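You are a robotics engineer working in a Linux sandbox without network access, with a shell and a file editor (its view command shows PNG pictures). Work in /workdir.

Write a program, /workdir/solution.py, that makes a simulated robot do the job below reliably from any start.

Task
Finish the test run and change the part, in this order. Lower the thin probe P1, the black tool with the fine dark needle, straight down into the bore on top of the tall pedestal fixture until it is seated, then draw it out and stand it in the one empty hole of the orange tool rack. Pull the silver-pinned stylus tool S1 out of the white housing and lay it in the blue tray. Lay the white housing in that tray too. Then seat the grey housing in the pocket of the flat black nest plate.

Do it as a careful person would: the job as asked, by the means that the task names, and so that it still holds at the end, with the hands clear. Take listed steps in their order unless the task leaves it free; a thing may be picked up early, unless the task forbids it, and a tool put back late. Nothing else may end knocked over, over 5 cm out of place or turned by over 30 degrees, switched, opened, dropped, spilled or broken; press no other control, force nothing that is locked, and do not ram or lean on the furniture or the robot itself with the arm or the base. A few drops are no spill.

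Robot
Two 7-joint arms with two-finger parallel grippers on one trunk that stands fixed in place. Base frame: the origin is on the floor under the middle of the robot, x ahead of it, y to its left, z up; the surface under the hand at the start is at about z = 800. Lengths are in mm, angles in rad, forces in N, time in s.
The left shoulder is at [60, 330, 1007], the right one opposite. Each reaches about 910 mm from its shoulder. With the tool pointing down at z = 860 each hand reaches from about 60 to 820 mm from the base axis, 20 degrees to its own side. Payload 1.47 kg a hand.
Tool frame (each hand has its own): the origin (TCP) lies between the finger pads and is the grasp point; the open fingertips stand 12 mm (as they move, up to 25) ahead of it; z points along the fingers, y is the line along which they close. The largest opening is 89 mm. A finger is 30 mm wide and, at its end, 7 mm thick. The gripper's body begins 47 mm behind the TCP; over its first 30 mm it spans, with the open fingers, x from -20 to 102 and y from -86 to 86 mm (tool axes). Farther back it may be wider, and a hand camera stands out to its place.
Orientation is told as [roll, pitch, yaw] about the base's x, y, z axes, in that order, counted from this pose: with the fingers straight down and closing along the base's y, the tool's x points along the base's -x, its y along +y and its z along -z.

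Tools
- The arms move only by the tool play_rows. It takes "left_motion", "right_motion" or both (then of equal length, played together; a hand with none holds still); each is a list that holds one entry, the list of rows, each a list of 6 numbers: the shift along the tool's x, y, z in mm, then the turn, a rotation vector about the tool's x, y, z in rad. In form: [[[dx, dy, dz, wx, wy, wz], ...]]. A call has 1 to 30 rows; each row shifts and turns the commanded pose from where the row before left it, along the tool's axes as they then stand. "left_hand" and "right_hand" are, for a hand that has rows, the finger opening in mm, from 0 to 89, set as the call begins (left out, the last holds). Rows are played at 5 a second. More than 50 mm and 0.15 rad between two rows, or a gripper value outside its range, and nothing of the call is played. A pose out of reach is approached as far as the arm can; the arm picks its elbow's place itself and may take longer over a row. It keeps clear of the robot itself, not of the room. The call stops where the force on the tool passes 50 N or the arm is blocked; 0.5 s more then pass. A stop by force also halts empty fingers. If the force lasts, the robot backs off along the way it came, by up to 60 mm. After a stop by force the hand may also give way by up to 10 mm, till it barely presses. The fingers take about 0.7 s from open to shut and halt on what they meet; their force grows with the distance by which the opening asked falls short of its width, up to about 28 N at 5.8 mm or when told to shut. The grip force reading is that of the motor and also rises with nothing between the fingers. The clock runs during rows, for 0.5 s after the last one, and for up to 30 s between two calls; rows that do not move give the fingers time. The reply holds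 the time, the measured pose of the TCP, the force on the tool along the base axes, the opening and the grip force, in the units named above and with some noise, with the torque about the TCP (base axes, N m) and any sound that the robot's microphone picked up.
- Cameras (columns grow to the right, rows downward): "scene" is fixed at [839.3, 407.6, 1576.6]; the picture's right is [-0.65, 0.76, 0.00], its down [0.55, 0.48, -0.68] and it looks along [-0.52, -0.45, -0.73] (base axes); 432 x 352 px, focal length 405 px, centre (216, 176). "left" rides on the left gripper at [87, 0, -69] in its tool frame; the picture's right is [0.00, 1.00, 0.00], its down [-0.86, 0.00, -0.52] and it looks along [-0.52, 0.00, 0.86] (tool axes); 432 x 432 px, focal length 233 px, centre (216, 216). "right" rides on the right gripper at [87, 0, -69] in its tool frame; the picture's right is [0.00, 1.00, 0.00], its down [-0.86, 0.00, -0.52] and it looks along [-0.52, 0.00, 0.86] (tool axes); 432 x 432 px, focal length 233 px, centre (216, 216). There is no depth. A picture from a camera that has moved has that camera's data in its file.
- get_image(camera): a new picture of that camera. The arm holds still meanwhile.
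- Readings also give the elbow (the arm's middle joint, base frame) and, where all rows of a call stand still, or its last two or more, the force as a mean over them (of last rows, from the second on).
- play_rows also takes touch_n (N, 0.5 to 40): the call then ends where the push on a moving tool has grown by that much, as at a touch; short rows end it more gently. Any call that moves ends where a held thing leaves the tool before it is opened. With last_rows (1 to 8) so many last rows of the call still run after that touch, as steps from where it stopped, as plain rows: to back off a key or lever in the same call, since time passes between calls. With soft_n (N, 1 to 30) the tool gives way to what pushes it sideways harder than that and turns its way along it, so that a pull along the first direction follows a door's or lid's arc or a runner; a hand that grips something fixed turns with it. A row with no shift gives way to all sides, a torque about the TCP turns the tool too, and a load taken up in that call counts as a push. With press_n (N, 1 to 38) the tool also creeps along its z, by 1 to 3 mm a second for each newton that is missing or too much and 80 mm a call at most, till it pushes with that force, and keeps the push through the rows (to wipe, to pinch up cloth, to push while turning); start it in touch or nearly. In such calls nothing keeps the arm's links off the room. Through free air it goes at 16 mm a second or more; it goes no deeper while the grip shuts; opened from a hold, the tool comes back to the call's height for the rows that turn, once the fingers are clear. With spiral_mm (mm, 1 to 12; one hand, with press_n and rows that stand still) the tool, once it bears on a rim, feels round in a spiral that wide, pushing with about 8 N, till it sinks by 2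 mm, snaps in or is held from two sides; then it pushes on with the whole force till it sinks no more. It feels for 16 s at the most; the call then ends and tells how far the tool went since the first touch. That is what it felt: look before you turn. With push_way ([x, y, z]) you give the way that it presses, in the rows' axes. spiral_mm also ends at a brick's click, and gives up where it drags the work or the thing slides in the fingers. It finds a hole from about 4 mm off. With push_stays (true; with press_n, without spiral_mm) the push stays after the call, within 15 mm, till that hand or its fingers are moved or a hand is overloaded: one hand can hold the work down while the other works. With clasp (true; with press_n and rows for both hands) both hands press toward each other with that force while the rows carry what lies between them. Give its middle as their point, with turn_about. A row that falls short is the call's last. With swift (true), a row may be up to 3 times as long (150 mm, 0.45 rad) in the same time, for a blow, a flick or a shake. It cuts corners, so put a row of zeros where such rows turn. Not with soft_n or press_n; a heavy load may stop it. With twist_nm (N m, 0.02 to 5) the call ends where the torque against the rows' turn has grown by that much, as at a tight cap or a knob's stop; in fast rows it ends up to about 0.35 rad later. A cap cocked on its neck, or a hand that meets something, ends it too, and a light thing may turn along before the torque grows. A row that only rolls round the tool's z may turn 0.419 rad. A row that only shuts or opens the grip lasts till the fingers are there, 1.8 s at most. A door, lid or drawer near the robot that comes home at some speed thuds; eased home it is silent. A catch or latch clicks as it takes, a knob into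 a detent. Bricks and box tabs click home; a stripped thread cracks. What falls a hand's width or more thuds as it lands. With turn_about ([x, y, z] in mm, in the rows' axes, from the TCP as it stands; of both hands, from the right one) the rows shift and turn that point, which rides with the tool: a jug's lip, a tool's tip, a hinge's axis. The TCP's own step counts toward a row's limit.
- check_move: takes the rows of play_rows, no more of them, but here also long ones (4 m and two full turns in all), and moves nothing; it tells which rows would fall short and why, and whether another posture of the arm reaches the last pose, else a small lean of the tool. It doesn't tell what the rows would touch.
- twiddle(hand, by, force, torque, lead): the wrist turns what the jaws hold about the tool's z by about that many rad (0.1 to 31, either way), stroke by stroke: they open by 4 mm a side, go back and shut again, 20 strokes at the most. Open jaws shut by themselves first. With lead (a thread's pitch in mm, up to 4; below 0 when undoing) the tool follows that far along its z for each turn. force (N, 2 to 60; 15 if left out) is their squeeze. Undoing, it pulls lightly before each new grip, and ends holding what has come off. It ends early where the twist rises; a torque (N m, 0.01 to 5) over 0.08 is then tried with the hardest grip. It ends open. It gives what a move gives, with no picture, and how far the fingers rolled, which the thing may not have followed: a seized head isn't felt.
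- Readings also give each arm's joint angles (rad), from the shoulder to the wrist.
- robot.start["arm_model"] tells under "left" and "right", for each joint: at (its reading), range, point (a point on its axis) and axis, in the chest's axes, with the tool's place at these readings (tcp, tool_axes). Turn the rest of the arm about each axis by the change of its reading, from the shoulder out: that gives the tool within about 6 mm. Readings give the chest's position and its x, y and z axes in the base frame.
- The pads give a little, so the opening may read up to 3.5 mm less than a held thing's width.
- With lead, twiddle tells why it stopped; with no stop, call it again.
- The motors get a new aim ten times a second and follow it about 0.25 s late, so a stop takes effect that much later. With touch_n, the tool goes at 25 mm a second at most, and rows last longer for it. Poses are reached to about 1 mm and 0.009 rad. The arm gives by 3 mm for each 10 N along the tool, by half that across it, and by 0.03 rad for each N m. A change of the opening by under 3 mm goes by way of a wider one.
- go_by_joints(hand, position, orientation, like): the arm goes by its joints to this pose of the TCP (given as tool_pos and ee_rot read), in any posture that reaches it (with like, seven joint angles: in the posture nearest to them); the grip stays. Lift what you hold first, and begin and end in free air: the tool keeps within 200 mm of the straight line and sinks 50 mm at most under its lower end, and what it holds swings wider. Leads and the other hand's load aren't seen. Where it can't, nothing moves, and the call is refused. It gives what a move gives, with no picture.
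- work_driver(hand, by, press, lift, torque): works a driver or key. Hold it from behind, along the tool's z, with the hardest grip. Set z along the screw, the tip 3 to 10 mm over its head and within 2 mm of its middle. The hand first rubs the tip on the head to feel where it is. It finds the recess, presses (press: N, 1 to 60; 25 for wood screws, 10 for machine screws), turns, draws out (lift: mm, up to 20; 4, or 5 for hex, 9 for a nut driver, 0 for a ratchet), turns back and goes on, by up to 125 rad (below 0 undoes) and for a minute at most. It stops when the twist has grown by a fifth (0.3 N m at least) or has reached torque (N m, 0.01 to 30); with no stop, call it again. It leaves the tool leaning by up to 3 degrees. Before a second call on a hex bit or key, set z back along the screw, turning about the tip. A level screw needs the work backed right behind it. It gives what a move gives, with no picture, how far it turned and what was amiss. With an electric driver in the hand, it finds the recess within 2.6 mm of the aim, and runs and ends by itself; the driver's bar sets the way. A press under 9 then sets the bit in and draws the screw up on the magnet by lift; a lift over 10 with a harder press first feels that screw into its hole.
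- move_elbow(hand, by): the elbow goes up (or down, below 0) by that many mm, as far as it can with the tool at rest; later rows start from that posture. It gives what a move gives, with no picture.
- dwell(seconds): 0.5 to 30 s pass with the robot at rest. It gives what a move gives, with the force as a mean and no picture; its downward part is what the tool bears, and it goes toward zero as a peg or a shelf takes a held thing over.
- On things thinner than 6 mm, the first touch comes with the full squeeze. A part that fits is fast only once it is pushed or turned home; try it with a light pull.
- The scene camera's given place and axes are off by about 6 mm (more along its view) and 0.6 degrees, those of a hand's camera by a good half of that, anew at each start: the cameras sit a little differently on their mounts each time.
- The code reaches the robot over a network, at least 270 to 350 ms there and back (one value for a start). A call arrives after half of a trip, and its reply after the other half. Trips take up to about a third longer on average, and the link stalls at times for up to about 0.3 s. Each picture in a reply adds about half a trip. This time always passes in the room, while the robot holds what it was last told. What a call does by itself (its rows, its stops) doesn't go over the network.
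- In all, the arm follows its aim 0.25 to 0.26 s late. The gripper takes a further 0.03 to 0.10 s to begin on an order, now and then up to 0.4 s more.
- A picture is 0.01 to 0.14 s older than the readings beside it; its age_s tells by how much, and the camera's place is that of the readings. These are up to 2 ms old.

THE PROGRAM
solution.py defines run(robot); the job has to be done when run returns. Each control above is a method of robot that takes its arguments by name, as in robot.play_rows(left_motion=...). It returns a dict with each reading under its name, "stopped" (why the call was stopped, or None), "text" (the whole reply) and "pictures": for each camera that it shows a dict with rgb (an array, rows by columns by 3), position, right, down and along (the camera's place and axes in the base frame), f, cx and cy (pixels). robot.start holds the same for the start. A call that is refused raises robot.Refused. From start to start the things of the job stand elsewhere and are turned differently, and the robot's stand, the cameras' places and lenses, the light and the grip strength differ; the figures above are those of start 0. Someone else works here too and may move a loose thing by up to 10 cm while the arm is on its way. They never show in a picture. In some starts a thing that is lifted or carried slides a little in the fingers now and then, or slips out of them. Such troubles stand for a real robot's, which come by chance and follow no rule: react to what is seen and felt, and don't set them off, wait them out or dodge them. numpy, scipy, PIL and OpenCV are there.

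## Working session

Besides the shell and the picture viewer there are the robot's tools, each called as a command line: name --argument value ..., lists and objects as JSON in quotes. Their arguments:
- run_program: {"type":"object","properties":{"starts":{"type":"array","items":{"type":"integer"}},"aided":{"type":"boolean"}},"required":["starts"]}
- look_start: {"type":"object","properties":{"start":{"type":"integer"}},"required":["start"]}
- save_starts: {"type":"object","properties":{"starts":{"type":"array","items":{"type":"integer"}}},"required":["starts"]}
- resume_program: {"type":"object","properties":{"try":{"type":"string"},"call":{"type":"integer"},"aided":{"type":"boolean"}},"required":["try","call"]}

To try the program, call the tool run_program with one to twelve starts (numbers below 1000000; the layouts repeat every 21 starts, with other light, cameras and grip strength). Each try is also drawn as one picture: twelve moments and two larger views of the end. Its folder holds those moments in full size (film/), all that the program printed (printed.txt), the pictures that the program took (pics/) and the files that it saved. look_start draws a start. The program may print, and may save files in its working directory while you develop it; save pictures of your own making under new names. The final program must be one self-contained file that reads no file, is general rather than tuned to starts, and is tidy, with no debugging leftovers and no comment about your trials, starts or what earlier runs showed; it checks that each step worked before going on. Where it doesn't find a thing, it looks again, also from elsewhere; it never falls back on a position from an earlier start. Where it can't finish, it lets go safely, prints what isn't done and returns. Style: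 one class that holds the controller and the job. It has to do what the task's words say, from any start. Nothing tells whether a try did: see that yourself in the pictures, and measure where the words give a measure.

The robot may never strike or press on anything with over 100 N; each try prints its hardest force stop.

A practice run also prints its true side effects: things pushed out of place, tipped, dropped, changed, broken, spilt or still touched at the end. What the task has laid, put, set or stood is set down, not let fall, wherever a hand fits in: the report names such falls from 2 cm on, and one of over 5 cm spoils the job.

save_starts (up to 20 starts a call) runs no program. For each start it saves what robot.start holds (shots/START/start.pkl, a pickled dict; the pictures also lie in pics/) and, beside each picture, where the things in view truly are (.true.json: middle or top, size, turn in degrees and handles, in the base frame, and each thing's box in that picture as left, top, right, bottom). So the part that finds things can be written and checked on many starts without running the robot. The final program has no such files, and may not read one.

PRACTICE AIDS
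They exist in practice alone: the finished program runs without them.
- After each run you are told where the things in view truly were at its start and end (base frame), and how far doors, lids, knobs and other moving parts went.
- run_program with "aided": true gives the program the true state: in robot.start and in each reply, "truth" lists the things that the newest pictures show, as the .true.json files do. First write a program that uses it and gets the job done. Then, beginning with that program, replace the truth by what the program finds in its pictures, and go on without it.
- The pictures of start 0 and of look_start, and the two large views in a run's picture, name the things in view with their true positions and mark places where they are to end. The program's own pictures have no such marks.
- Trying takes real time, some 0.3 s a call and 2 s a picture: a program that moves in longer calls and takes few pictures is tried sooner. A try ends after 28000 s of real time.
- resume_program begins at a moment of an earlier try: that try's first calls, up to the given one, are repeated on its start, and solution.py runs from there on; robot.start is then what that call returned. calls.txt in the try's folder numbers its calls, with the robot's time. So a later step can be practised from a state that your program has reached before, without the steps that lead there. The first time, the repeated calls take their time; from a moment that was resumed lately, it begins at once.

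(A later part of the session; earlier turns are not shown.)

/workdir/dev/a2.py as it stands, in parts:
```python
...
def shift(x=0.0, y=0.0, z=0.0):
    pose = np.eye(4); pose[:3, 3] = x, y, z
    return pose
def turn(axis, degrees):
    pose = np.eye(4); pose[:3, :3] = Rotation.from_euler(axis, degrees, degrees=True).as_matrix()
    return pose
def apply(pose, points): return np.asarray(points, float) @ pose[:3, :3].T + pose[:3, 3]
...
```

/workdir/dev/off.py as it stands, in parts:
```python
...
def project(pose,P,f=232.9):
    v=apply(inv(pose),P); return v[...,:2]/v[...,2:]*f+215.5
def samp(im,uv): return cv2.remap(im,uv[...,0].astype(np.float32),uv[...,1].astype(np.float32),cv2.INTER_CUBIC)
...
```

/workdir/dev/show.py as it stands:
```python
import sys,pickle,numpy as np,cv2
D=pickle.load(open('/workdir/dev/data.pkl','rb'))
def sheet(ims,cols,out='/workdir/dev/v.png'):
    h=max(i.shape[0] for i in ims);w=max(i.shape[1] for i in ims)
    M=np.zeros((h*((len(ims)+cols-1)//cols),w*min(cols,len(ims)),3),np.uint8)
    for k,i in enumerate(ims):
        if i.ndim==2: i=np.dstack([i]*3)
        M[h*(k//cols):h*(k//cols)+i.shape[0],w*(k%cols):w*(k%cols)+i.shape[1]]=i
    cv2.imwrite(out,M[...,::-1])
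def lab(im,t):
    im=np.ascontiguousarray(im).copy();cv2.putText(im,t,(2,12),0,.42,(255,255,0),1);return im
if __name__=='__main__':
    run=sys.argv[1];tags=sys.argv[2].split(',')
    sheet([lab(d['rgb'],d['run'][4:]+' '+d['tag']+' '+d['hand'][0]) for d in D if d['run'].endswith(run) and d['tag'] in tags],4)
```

run_program --starts '[0,1,3]' --aided true

```text
start 0: the program ran to its end; ended at 245 s after 150 calls; force stops 0; side effects: none; picture: runs/016_start0/film.png
truly, at the start (base frame, mm): thin probe tool middle [597.0, 17.0, 810.0], turned -164.0 degrees; pedestal fixture bore top [647.0, 91.0, 850.0], turned -90.0 degrees; left tool rack hole top [400.0, 254.0, 804.0], turned -90.0 degrees; stylus tool middle [689.0, -94.0, 843.0], turned -84.0 degrees; blue parts tray top [400.0, -180.0, 803.0], turned -90.0 degrees; reader housing middle [684.0, -78.0, 814.0], turned -90.0 degrees; reader housing middle [299.0, 135.0, 807.0], turned 172.0 degrees; nest plate pocket top [684.0, -78.0, 807.0], turned -90.0 degrees; stylus tool middle [400.0, 146.0, 838.0], turned -90.0 degrees; thick probe tool middle [400.0, 199.0, 837.0], turned -90.0 degrees; tool rack middle [400.0, 200.0, 820.0], turned -90.0 degrees; parts tray middle [400.0, -180.0, 807.0], turned -90.0 degrees; pedestal fixture middle [647.0, 91.0, 841.0], turned -90.0 degrees; nest plate middle [684.0, -78.0, 805.0], turned -90.0 degrees; key tool middle [700.0, 294.0, 850.0], turned -90.0 degrees
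truly, at the end (base frame, mm): thin probe tool middle [401.0, 255.0, 837.0], turned -45.0 degrees; pedestal fixture bore top [646.0, 89.0, 850.0], turned -90.0 degrees; left tool rack hole top [400.0, 254.0, 804.0], turned -90.0 degrees; stylus tool middle [402.0, -221.0, 814.0], turned 178.0 degrees; blue parts tray top [400.0, -180.0, 803.0], turned -90.0 degrees; reader housing middle [685.0, -77.0, 814.0], turned -89.0 degrees; reader housing middle [299.0, 135.0, 807.0], turned 172.0 degrees; nest plate pocket top [684.0, -78.0, 807.0], turned -90.0 degrees; memory card middle [268.0, -590.0, 820.0], turned -90.0 degrees; memory card middle [240.0, -590.0, 820.0], turned -90.0 degrees; thick probe tool middle [400.0, 199.0, 837.0], turned -90.0 degrees; memory card middle [212.0, -590.0, 820.0], turned -90.0 degrees; card stand middle [240.0, -590.0, 807.0], turned -90.0 degrees; tool rack middle [400.0, 200.0, 820.0], turned -90.0 degrees; stylus tool middle [400.0, 146.0, 838.0], turned -90.0 degrees; first block dowel pin middle [290.0, -700.0, 825.0], slid to 0.0 (shut 0.0, open 12.0)
truly, parts that move: first block dowel pin slides from 0 (shut) to 12 (open) mm: 0 at the start, 0 to 0 on the way, 0 at the end

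start 1: the program ran to its end; ended at 209 s after 120 calls; force stops 0; side effects: none; picture: runs/016_start1/film.png
truly, at the start (base frame, mm): thin probe tool middle [647.0, 17.0, 810.0], turned -164.0 degrees; pedestal fixture bore top [697.0, 91.0, 850.0], turned -90.0 degrees; left tool rack hole top [450.0, 254.0, 804.0], turned -90.0 degrees; stylus tool middle [739.0, -94.0, 843.0], turned -84.0 degrees; blue parts tray top [450.0, -180.0, 803.0], turned -90.0 degrees; reader housing middle [734.0, -78.0, 814.0], turned -90.0 degrees; reader housing middle [350.0, 183.0, 807.0], turned -148.0 degrees; nest plate pocket top [734.0, -78.0, 807.0], turned -90.0 degrees; thick probe tool middle [450.0, 199.0, 837.0], turned -90.0 degrees; stylus tool middle [450.0, 146.0, 838.0], turned -90.0 degrees; tool rack middle [450.0, 200.0, 820.0], turned -90.0 degrees; parts tray middle [450.0, -180.0, 807.0], turned -90.0 degrees
truly, at the end (base frame, mm): thin probe tool middle [452.0, 254.0, 837.0], turned -45.0 degrees; pedestal fixture bore top [698.0, 91.0, 850.0], turned -90.0 degrees; left tool rack hole top [452.0, 254.0, 804.0], turned -91.0 degrees; stylus tool middle [447.0, -219.0, 814.0], turned -180.0 degrees; blue parts tray top [449.0, -180.0, 803.0], turned -90.0 degrees; reader housing middle [734.0, -78.0, 814.0], turned -90.0 degrees; reader housing middle [350.0, 183.0, 807.0], turned -148.0 degrees; nest plate pocket top [734.0, -78.0, 807.0], turned -90.0 degrees; memory card middle [318.0, -590.0, 820.0], turned -90.0 degrees; memory card middle [290.0, -590.0, 820.0], turned -90.0 degrees; memory card middle [262.0, -590.0, 820.0], turned -90.0 degrees; card stand middle [290.0, -590.0, 807.0], turned -90.0 degrees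; thick probe tool middle [451.0, 199.0, 837.0], turned -91.0 degrees; tool rack middle [451.0, 200.0, 820.0], turned -91.0 degrees; first block dowel pin middle [340.0, -700.0, 825.0], slid to 0.0 (shut 0.0, open 12.0); stylus tool middle [451.0, 146.0, 838.0], turned -91.0 degrees
truly, parts that move: first block dowel pin slides from 0 (shut) to 12 (open) mm: 0 at the start, 0 to 0 on the way, 0 at the end

start 3: the program ran to its end; ended at 201 s after 121 calls; force stops 0; side effects: none; picture: runs/016_start3/film.png
truly, at the start (base frame, mm): thin probe tool middle [647.0, 17.0, 810.0], turned -164.0 degrees; pedestal fixture bore top [697.0, 91.0, 850.0], turned -90.0 degrees; left tool rack hole top [450.0, 254.0, 804.0], turned -90.0 degrees; stylus tool middle [739.0, -94.0, 843.0], turned -84.0 degrees; blue parts tray top [450.0, -180.0, 803.0], turned -90.0 degrees; reader housing middle [734.0, -78.0, 814.0], turned -90.0 degrees; reader housing middle [352.0, -53.0, 807.0], turned -114.0 degrees; nest plate pocket top [734.0, -78.0, 807.0], turned -90.0 degrees; stylus tool middle [450.0, 146.0, 838.0], turned -90.0 degrees; thick probe tool middle [450.0, 199.0, 837.0], turned -90.0 degrees; parts tray middle [450.0, -180.0, 807.0], turned -90.0 degrees; tool rack middle [450.0, 200.0, 820.0], turned -90.0 degrees
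truly, at the end (base frame, mm): thin probe tool middle [451.0, 254.0, 837.0], turned -45.0 degrees; pedestal fixture bore top [696.0, 90.0, 850.0], turned -90.0 degrees; left tool rack hole top [450.0, 254.0, 804.0], turned -90.0 degrees; stylus tool middle [451.0, -220.0, 814.0], turned 179.0 degrees; blue parts tray top [450.0, -180.0, 803.0], turned -90.0 degrees; reader housing middle [733.0, -75.0, 814.0], turned -90.0 degrees; reader housing middle [352.0, -53.0, 807.0], turned -114.0 degrees; nest plate pocket top [734.0, -76.0, 807.0], turned -90.0 degrees; memory card middle [318.0, -590.0, 820.0], turned -90.0 degrees; memory card middle [290.0, -590.0, 820.0], turned -90.0 degrees; memory card middle [262.0, -590.0, 820.0], turned -90.0 degrees; card stand middle [290.0, -590.0, 807.0], turned -90.0 degrees; thick probe tool middle [450.0, 199.0, 837.0], turned -90.0 degrees; tool rack middle [450.0, 200.0, 820.0], turned -90.0 degrees; first block dowel pin middle [340.0, -700.0, 825.0], slid to 0.0 (shut 0.0, open 12.0); stylus tool middle [450.0, 146.0, 838.0], turned -90.0 degrees
truly, parts that move: first block dowel pin slides from 0 (shut) to 12 (open) mm: 0 at the start, 0 to 0 on the way, 0 at the end
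```

```bash
cd /workdir; cat runs/016_start1/out.txt | cut -c1-170; grep -v "ik \|went" runs/016_start[03]/out.txt | cut -c1-200; python - <<'E'
import pickle,sys
sys.path.insert(0,'dev')
from show import *
L=pickle.load(open('runs/016_start0/log.pkl','rb'))
sheet([lab(d['pictures'][h]['rgb'],t) for t,h,d in L if t in('hand','probe_hover','probe_grip','after_handover','hover_pede','side_pede')][:8],4)
E
```

```text
  ik left [ 0.14  0.13  0.21  1.39  0.06  1.87 -2.79] seed7 -2.6 err 0.0 n 18 t 0.022
  went 2.4 1.1 [ 0.  -0.1  0. ] [ 0. -0. -0.  0.  0.  0. -0.] None
  ik right [ 0.14  0.13  0.21  1.39  0.06  1.87 -2.79] seed7 -2.6 err 0.0 n 17 t 0.021
  went 2.2 1.1 [0.  0.3 0.3] [ 0.02 -0.   -0.02  0.    0.   -0.   -0.  ] None
  ik left [ 0.09 -0.36  0.28  2.18 -0.13  0.81  0.44] seed7 0.6 err 0.0 n 10 t 0.024
  went 4.7 2.2 [ 0.  -0.4 -0.7] [-0.02 -0.    0.02 -0.    0.01  0.   -0.01] None
  ik right [ 0.09 -0.36  0.28  2.18 -0.13  0.81  0.44] seed7 0.6 err 0.0 n 10 t 0.020
  went 4.8 2.1 [ 0.4 -0.6  1.6] [-0.03 -0.    0.02 -0.    0.02  0.   -0.01] None
  ik right [-0.56 -0.62  0.15  2.26  0.09  1.5  -0.44] seed7 -0.1 err 0.0 n 16 t 0.027
  went 2.0 1.0 [-0.4 -1.1  1.2] [ 0.01 -0.   -0.01  0.   -0.   -0.    0.  ] None
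  ik left [-0.55 -0.62  0.15  2.26  0.09  1.5  -0.44] seed7 -0.1 err 0.0 n 18 t 0.032
  went 2.3 1.1 [-0.4 -0.3 -0.6] [ 0.01  0.   -0.01  0.   -0.   -0.    0.  ] None
  ik right [ 0.47  0.77  0.13  0.83 -0.09  1.54 -1.28] seed7 -1.1 err 0.0 n 9 t 0.018
  went 3.5 1.6 [ 0.1 -2.2  2.5] [-0.01 -0.    0.01 -0.   -0.01  0.    0.  ] None
probe_grip grip 13.5 27.5 51.9
  in hand 51.9 thin probe tool [-3.3  0.3 17.9] w 13.5 [648.0, 17.0, 810.0] -166.0 90 tcp [647.  20. 828.]
  ik right [ 0.37  0.3   0.18  1.57 -0.06  1.28  1.43] seed7 1.6 err 0.0 n 16 t 0.018
  went 4.1 3.3 [ 0.2 -0.8  1.4] [ 0.02 -0.   -0.02  0.    0.01 -0.   -0.01] None
  ik left [ 0.09 -0.12  0.13  2.65  2.19  1.2  -1.08] seed7 0.8 err 0.1 n 8 t 0.017
  went 3.5 2.7 [-0.3 -0.4 -0.7] [-0.03  0.    0.03 -0.   -0.    0.01 -0.  ] None
handover 20.1
  in hand 76.2 thin probe tool [ 5.1  1.1 41.1] w 20.1 [544.0, -45.0, 975.0] 39.0 90 tcp [520. -11. 974.]
  ik right [-0.56 -0.62  0.15  2.26  0.09  1.5  -0.44] seed7 -0.1 err 0.0 n 16 t 0.033
  went 3.2 2.6 [ 0.4 -0.7  1.9] [ 0.01 -0.   -0.01 -0.   -0.    0.    0.01] None
  ik left [ 0.36  0.61  0.08  1.14 -0.19  1.23 -2.42] seed7 -2.3 err 0.0 n 7 t 0.013
  refused it found no way there; nothing moved
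  in hand 96.3 thin probe tool [ 6.2 -0.  46.1] w 20.1 [696.0, 91.0, 930.0] -165.0 1 tcp [693.  90. 976.]
  ik right [-0.02  0.4   0.5   1.74  0.85  0.63 -0.18] seed7 0.6 err 0.2 n 16 t 0.028
  went 2.4 2.1 [ 0.8 -0.1  1. ] [-0.02  0.    0.03  0.   -0.02 -0.01  0.01] None
  text 114.2 ['heard: click']
  stop 114.2 stopped in row 8 (left hand): the force on the tool changed by as much as was asked; the c
inserted pedestal fixture bore [  0.1   0.7 -28.3]
  ik right [-0.56 -0.62  0.15  2.26  0.09  1.5  -0.44] seed7 -0.1 err 0.0 n 16 t 0.023
  went 2.3 2.0 [ 0.4 -1.9  1.7] [ 0.02 -0.   -0.02  0.   -0.   -0.   -0.  ] None
  ik left [ 0.04 -0.11  0.21  2.04 -0.09  1.39 -0.52] seed7 -0.3 err 0.0 n 18 t 0.024
  went 3.2 3.1 [-0.8 -0.1 -0.9] [ 0.08 -0.   -0.08  0.   -0.01 -0.    0.01] None
  in hand 127.5 thin probe tool [ 5.9 -1.  50. ] w 20.1 [450.0, 256.0, 949.0] -45.0 1 tcp [453. 252. 999.]
  in hand 129.2 thin probe tool [ 7.5 -1.2 52.6] w 20.1 [452.0, 255.0, 881.0] -45.0 3 tcp [454. 252. 934.]
  ik right [ 0.5   0.15  0.47  2.1   1.09  0.11 -2.59] seed7 -1.6 err 0.2 n 12 t 0.042
  went 3.6 3.0 [ 0.5 -1.2  1.5] [ 0.   -0.   -0.   -0.   -0.01  0.    0.  ] None
  stop 146.5 stopped in row 8 (left hand): the force on the tool changed by as much as was asked; the c
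inserted left tool rack hole [  0.5  -0.1 -21.8]
  moved 150.7 racked thin probe tool ([648.0, 17.0, 810.0], -166.0) [452.0, 254.0, 837.0] -45.0
  ik right [-0.56 -0.62  0.15  2.26  0.09  1.5  -0.44] seed7 -0.1 err 0.0 n 16 t 0.028
  went 3.4 2.1 [-0.4 -1.6  0.6] [ 0.01 -0.01 -0.01  0.01 -0.   -0.    0.01] None
  ik left [-0.55 -0.62  0.15  2.26  0.09  1.5  -0.44] seed7 -0.1 err 0.0 n 18 t 0.033
  went 1.8 1.1 [-0.4 -0.3 -1.3] [ 0.01 -0.   -0.01  0.    0.    0.    0.  ] None
  ik right [ 0.2   0.25  0.17  1.81 -0.07  0.63  0.05] seed7 0.2 err 0.0 n 15 t 0.028
  went 2.9 1.6 [ 0.  -1.7  2.1] [-0.02 -0.    0.02  0.   -0.01  0.    0.01] None
  ik right [ 0.43  0.28 -0.13  1.92 -1.    0.15 -1.99] seed7 -2.7 err 0.5 n 10 t 0.021
  went 3.5 1.6 [ 0.  -1.4  2.1] [-0.06 -0.    0.07 -0.   -0.03  0.02  0.02] None
stylus_grip grip 39.2 6.7 184.2
  in hand 184.2 stylus tool [17.2  0.6 31. ] w 39.2 [739.0, -93.0, 843.0] -84.0 1 tcp [726. -95. 876.]
  ik right [-0.1  -0.27  0.07  2.27  0.49  1.2  -1.79] seed7 -1.4 err 0.0 n 8 t 0.016
  went 3.0 2.1 [-0.4 -1.   1.1] [-0.   -0.01  0.    0.    0.   -0.   -0.  ] None
  in hand 191.9 stylus tool [15.4 -0.7 33.8] w 39.2 [449.0, -218.0, 977.0] -179.0 72 tcp [ 450. -246. 1001.]
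  stop 199.6 stopped in row 13 (right hand): the force on the tool changed by as much as was asked; the
  ik right [-0.56 -0.62  0.15  2.26  0.09  1.5  -0.44] seed7 -0.1 err 0.0 n 16 t 0.030
  went 2.6 1.2 [ 0.3 -1.   1.6] [-0. -0. -0.  0.  0. -0. -0.] None
runs/016_start0/out.txt:probe_grip grip 12.8 27.6 95.1
runs/016_start0/out.txt:  in hand 95.1 thin probe tool [-1.6 -0.6 16.8] w 12.8 [596.0, 17.0, 810.0] -164.0 90 tcp [596.  19. 827.]
runs/016_start0/out.txt:handover 19.9
runs/016_start0/out.txt:  in hand 120.3 thin probe tool [ 4.4  1.  42.5] w 19.9 [547.0, -52.0, 976.0] 40.0 90 tcp [523. -17. 975.]
runs/016_start0/out.txt:  refused it found no way there; nothing moved
runs/016_start0/out.txt:  in hand 152.5 thin probe tool [ 5.3 -1.3 40.8] w 19.9 [647.0, 88.0, 910.0] -165.0 0 tcp [643.  88. 951.]
runs/016_start0/out.txt:  text 158.3 ['heard: click']
runs/016_start0/out.txt:  stop 158.3 stopped in row 13 (left hand): the force on the tool changed by as much as was asked; the 
runs/016_start0/out.txt:inserted pedestal fixture bore [ -0.9  -0.  -34.4]
runs/016_start0/out.txt:  stop 187.2 stopped in row 6 (left hand): the force on the tool changed by as much as was asked; the c
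runs/016_start0/out.txt:inserted left tool rack hole [ 0.8  0.  -1.3]
runs/016_start0/out.txt:  moved 190.9 racked thin probe tool ([596.0, 17.0, 810.0], -164.0) [401.0, 255.0, 837.0] -45.0
runs/016_start0/out.txt:stylus_grip grip 39.5 8.1 221.0
runs/016_start0/out.txt:  in hand 221.0 stylus tool [16.6 -0.6 30.2] w 39.5 [689.0, -94.0, 843.0] -85.0 0 tcp [677. -95. 875.]
runs/016_start0/out.txt:  stop 235.6 stopped in row 12 (right hand): the force on the tool changed by as much as was asked; the
runs/016_start3/out.txt:probe_grip grip 12.7 27.9 47.2
runs/016_start3/out.txt:  in hand 47.2 thin probe tool [-0.9 -1.2 17.1] w 12.7 [646.0, 17.0, 810.0] -163.0 90 tcp [647.  18. 827.]
runs/016_start3/out.txt:handover 20.0
runs/016_start3/out.txt:  in hand 70.2 thin probe tool [ 3.9  1.  41.6] w 20.0 [545.0, -49.0, 974.0] 40.0 90 tcp [522. -14. 973.]
runs/016_start3/out.txt:  refused it found no way there; nothing moved
runs/016_start3/out.txt:  text 107.0 ['heard: click']
runs/016_start3/out.txt:  stop 107.0 stopped in row 12 (left hand): the force on the tool changed by as much as was asked; the 
runs/016_start3/out.txt:inserted pedestal fixture bore [  0.4  -0.5 -34.2]
runs/016_start3/out.txt:  stop 142.6 stopped in row 12 (left hand): the force on the tool changed by as much as was asked; the 
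runs/016_start3/out.txt:inserted left tool rack hole [  0.7  -0.8 -35.9]
runs/016_start3/out.txt:  moved 146.7 racked thin probe tool ([646.0, 17.0, 810.0], -163.0) [451.0, 254.0, 837.0] -45.0
runs/016_start3/out.txt:stylus_grip grip 39.2 6.1 178.1
runs/016_start3/out.txt:  in hand 178.1 stylus tool [17.9  0.1 30.6] w 39.2 [739.0, -95.0, 843.0] -84.0 2 tcp [727. -96. 876.]
runs/016_start3/out.txt:  in hand 185.3 stylus tool [14.4 -0.1 31.4] w 39.2 [451.0, -218.0, 980.0] 179.0 75 tcp [ 451. -244. 1002.]
runs/016_start3/out.txt:  stop 192.4 stopped in row 12 (right hand): the force on the tool changed by as much as was asked; the
```

View /workdir/dev/v.png

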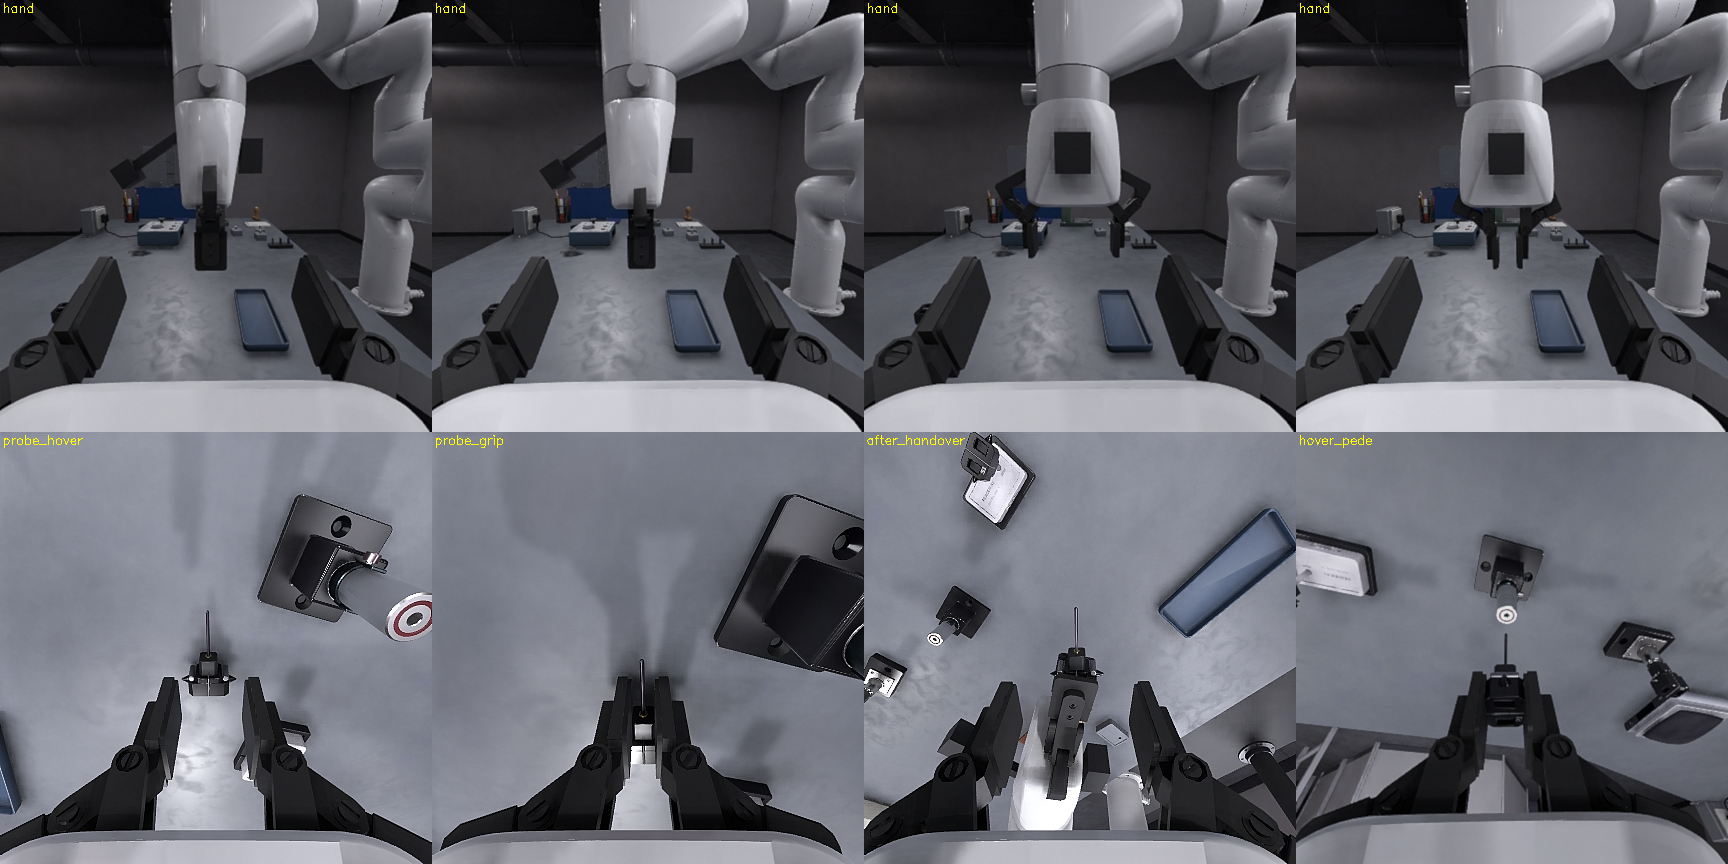

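```bash
cd /workdir; cat > dev/t1.py <<'E'
import sys; sys.path.insert(0,'dev')
from show import *
from off import *
ims=[]
def rect(d,pose,hx,hy,s):
    X,Y=np.meshgrid(np.arange(-hx,hx,s),np.arange(-hy,hy,s))
    return samp(d['rgb'],project(d['pose'],apply(pose,np.dstack([X,-Y,0*X]))))
for tags in (('near',),('grey_top',),('grey_hover',)):
  k=0
  for d in D:
    if d['tag'] in tags:
        for t in d['truth']:
            if t['name']=='reader housing' and t['foot_top_z'][0]<802 and (tags!=('near',) or (t['centre'][1]>0)==(d['hand']=='left')):
                ims.append(rect(d,shift(*t['centre'][:2],814.5)@turn('z',t['yaw']),50,38,.36));k+=1
  ims+= [ims[0]*0]*(-k%6)
sheet(ims,6)
E
python dev/t1.py
```

```text
(no output)
```

View /workdir/dev/v.png

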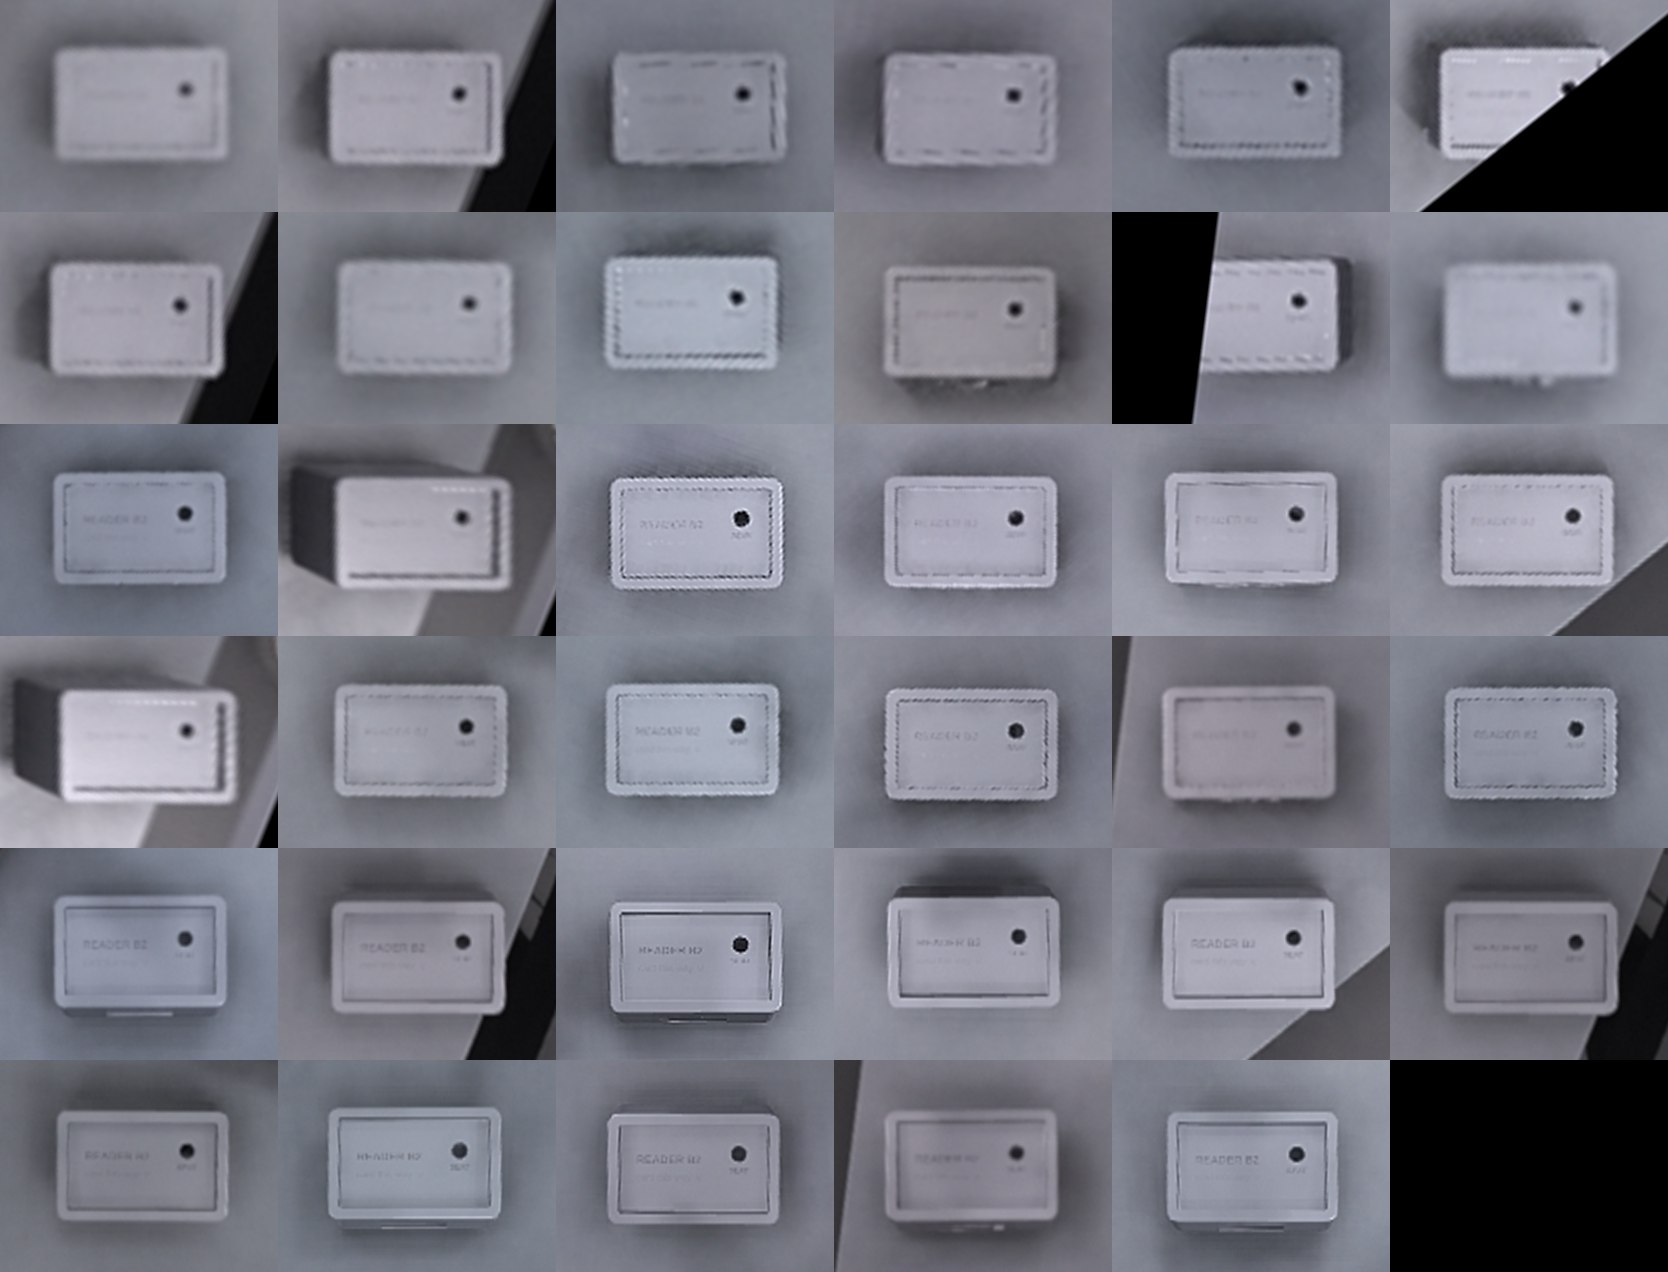

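```bash
cd /workdir; cat > dev/t2.py <<'E'
import sys; sys.path.insert(0,'dev')
from show import *
from off import *
ims=[]
def rect(d,pose,hx,hy,s):
    X,Y=np.meshgrid(np.arange(-hx,hx,s),np.arange(-hy,hy,s))
    im=samp(d['rgb'],project(d['pose'],apply(pose,np.dstack([X,-Y,0*X]))))
    im=(255*(im/255)**.7).astype(np.uint8)
    im[(np.abs((X+5)%10-5)<s*1.1)&(np.abs((Y+5)%10-5)<s*1.1)]=(0,255,0)
    return im
def tr(d,n): return [t for t in d['truth'] if t['name']==n][0]
R=[d for d in D if d['run']=='015_start3']
for d in [d for d in R if d['tag']=='calib'][0:12:3]:
    t=tr(d,'pedestal fixture bore');ims.append(rect(d,shift(*t['top'][:2],804)@turn('z',t['yaw']),50,50,.25))
sheet(ims,4,'dev/a.png');ims=[]
for tag,z in (('near',804),('near',840),('side_left',804),('side_left',840)):
    d=[d for d in R if d['tag']==tag][0];t=tr(d,'tool rack');ims.append(rect(d,shift(*t['centre'][:2],z)@turn('z',t['yaw']),100,45,.25))
sheet(ims,2,'dev/b.png')
cv2.imwrite('dev/v.png',np.vstack([cv2.imread('dev/a.png'),cv2.imread('dev/b.png')]))
E
python dev/t2.py
```

```text
(no output)
```

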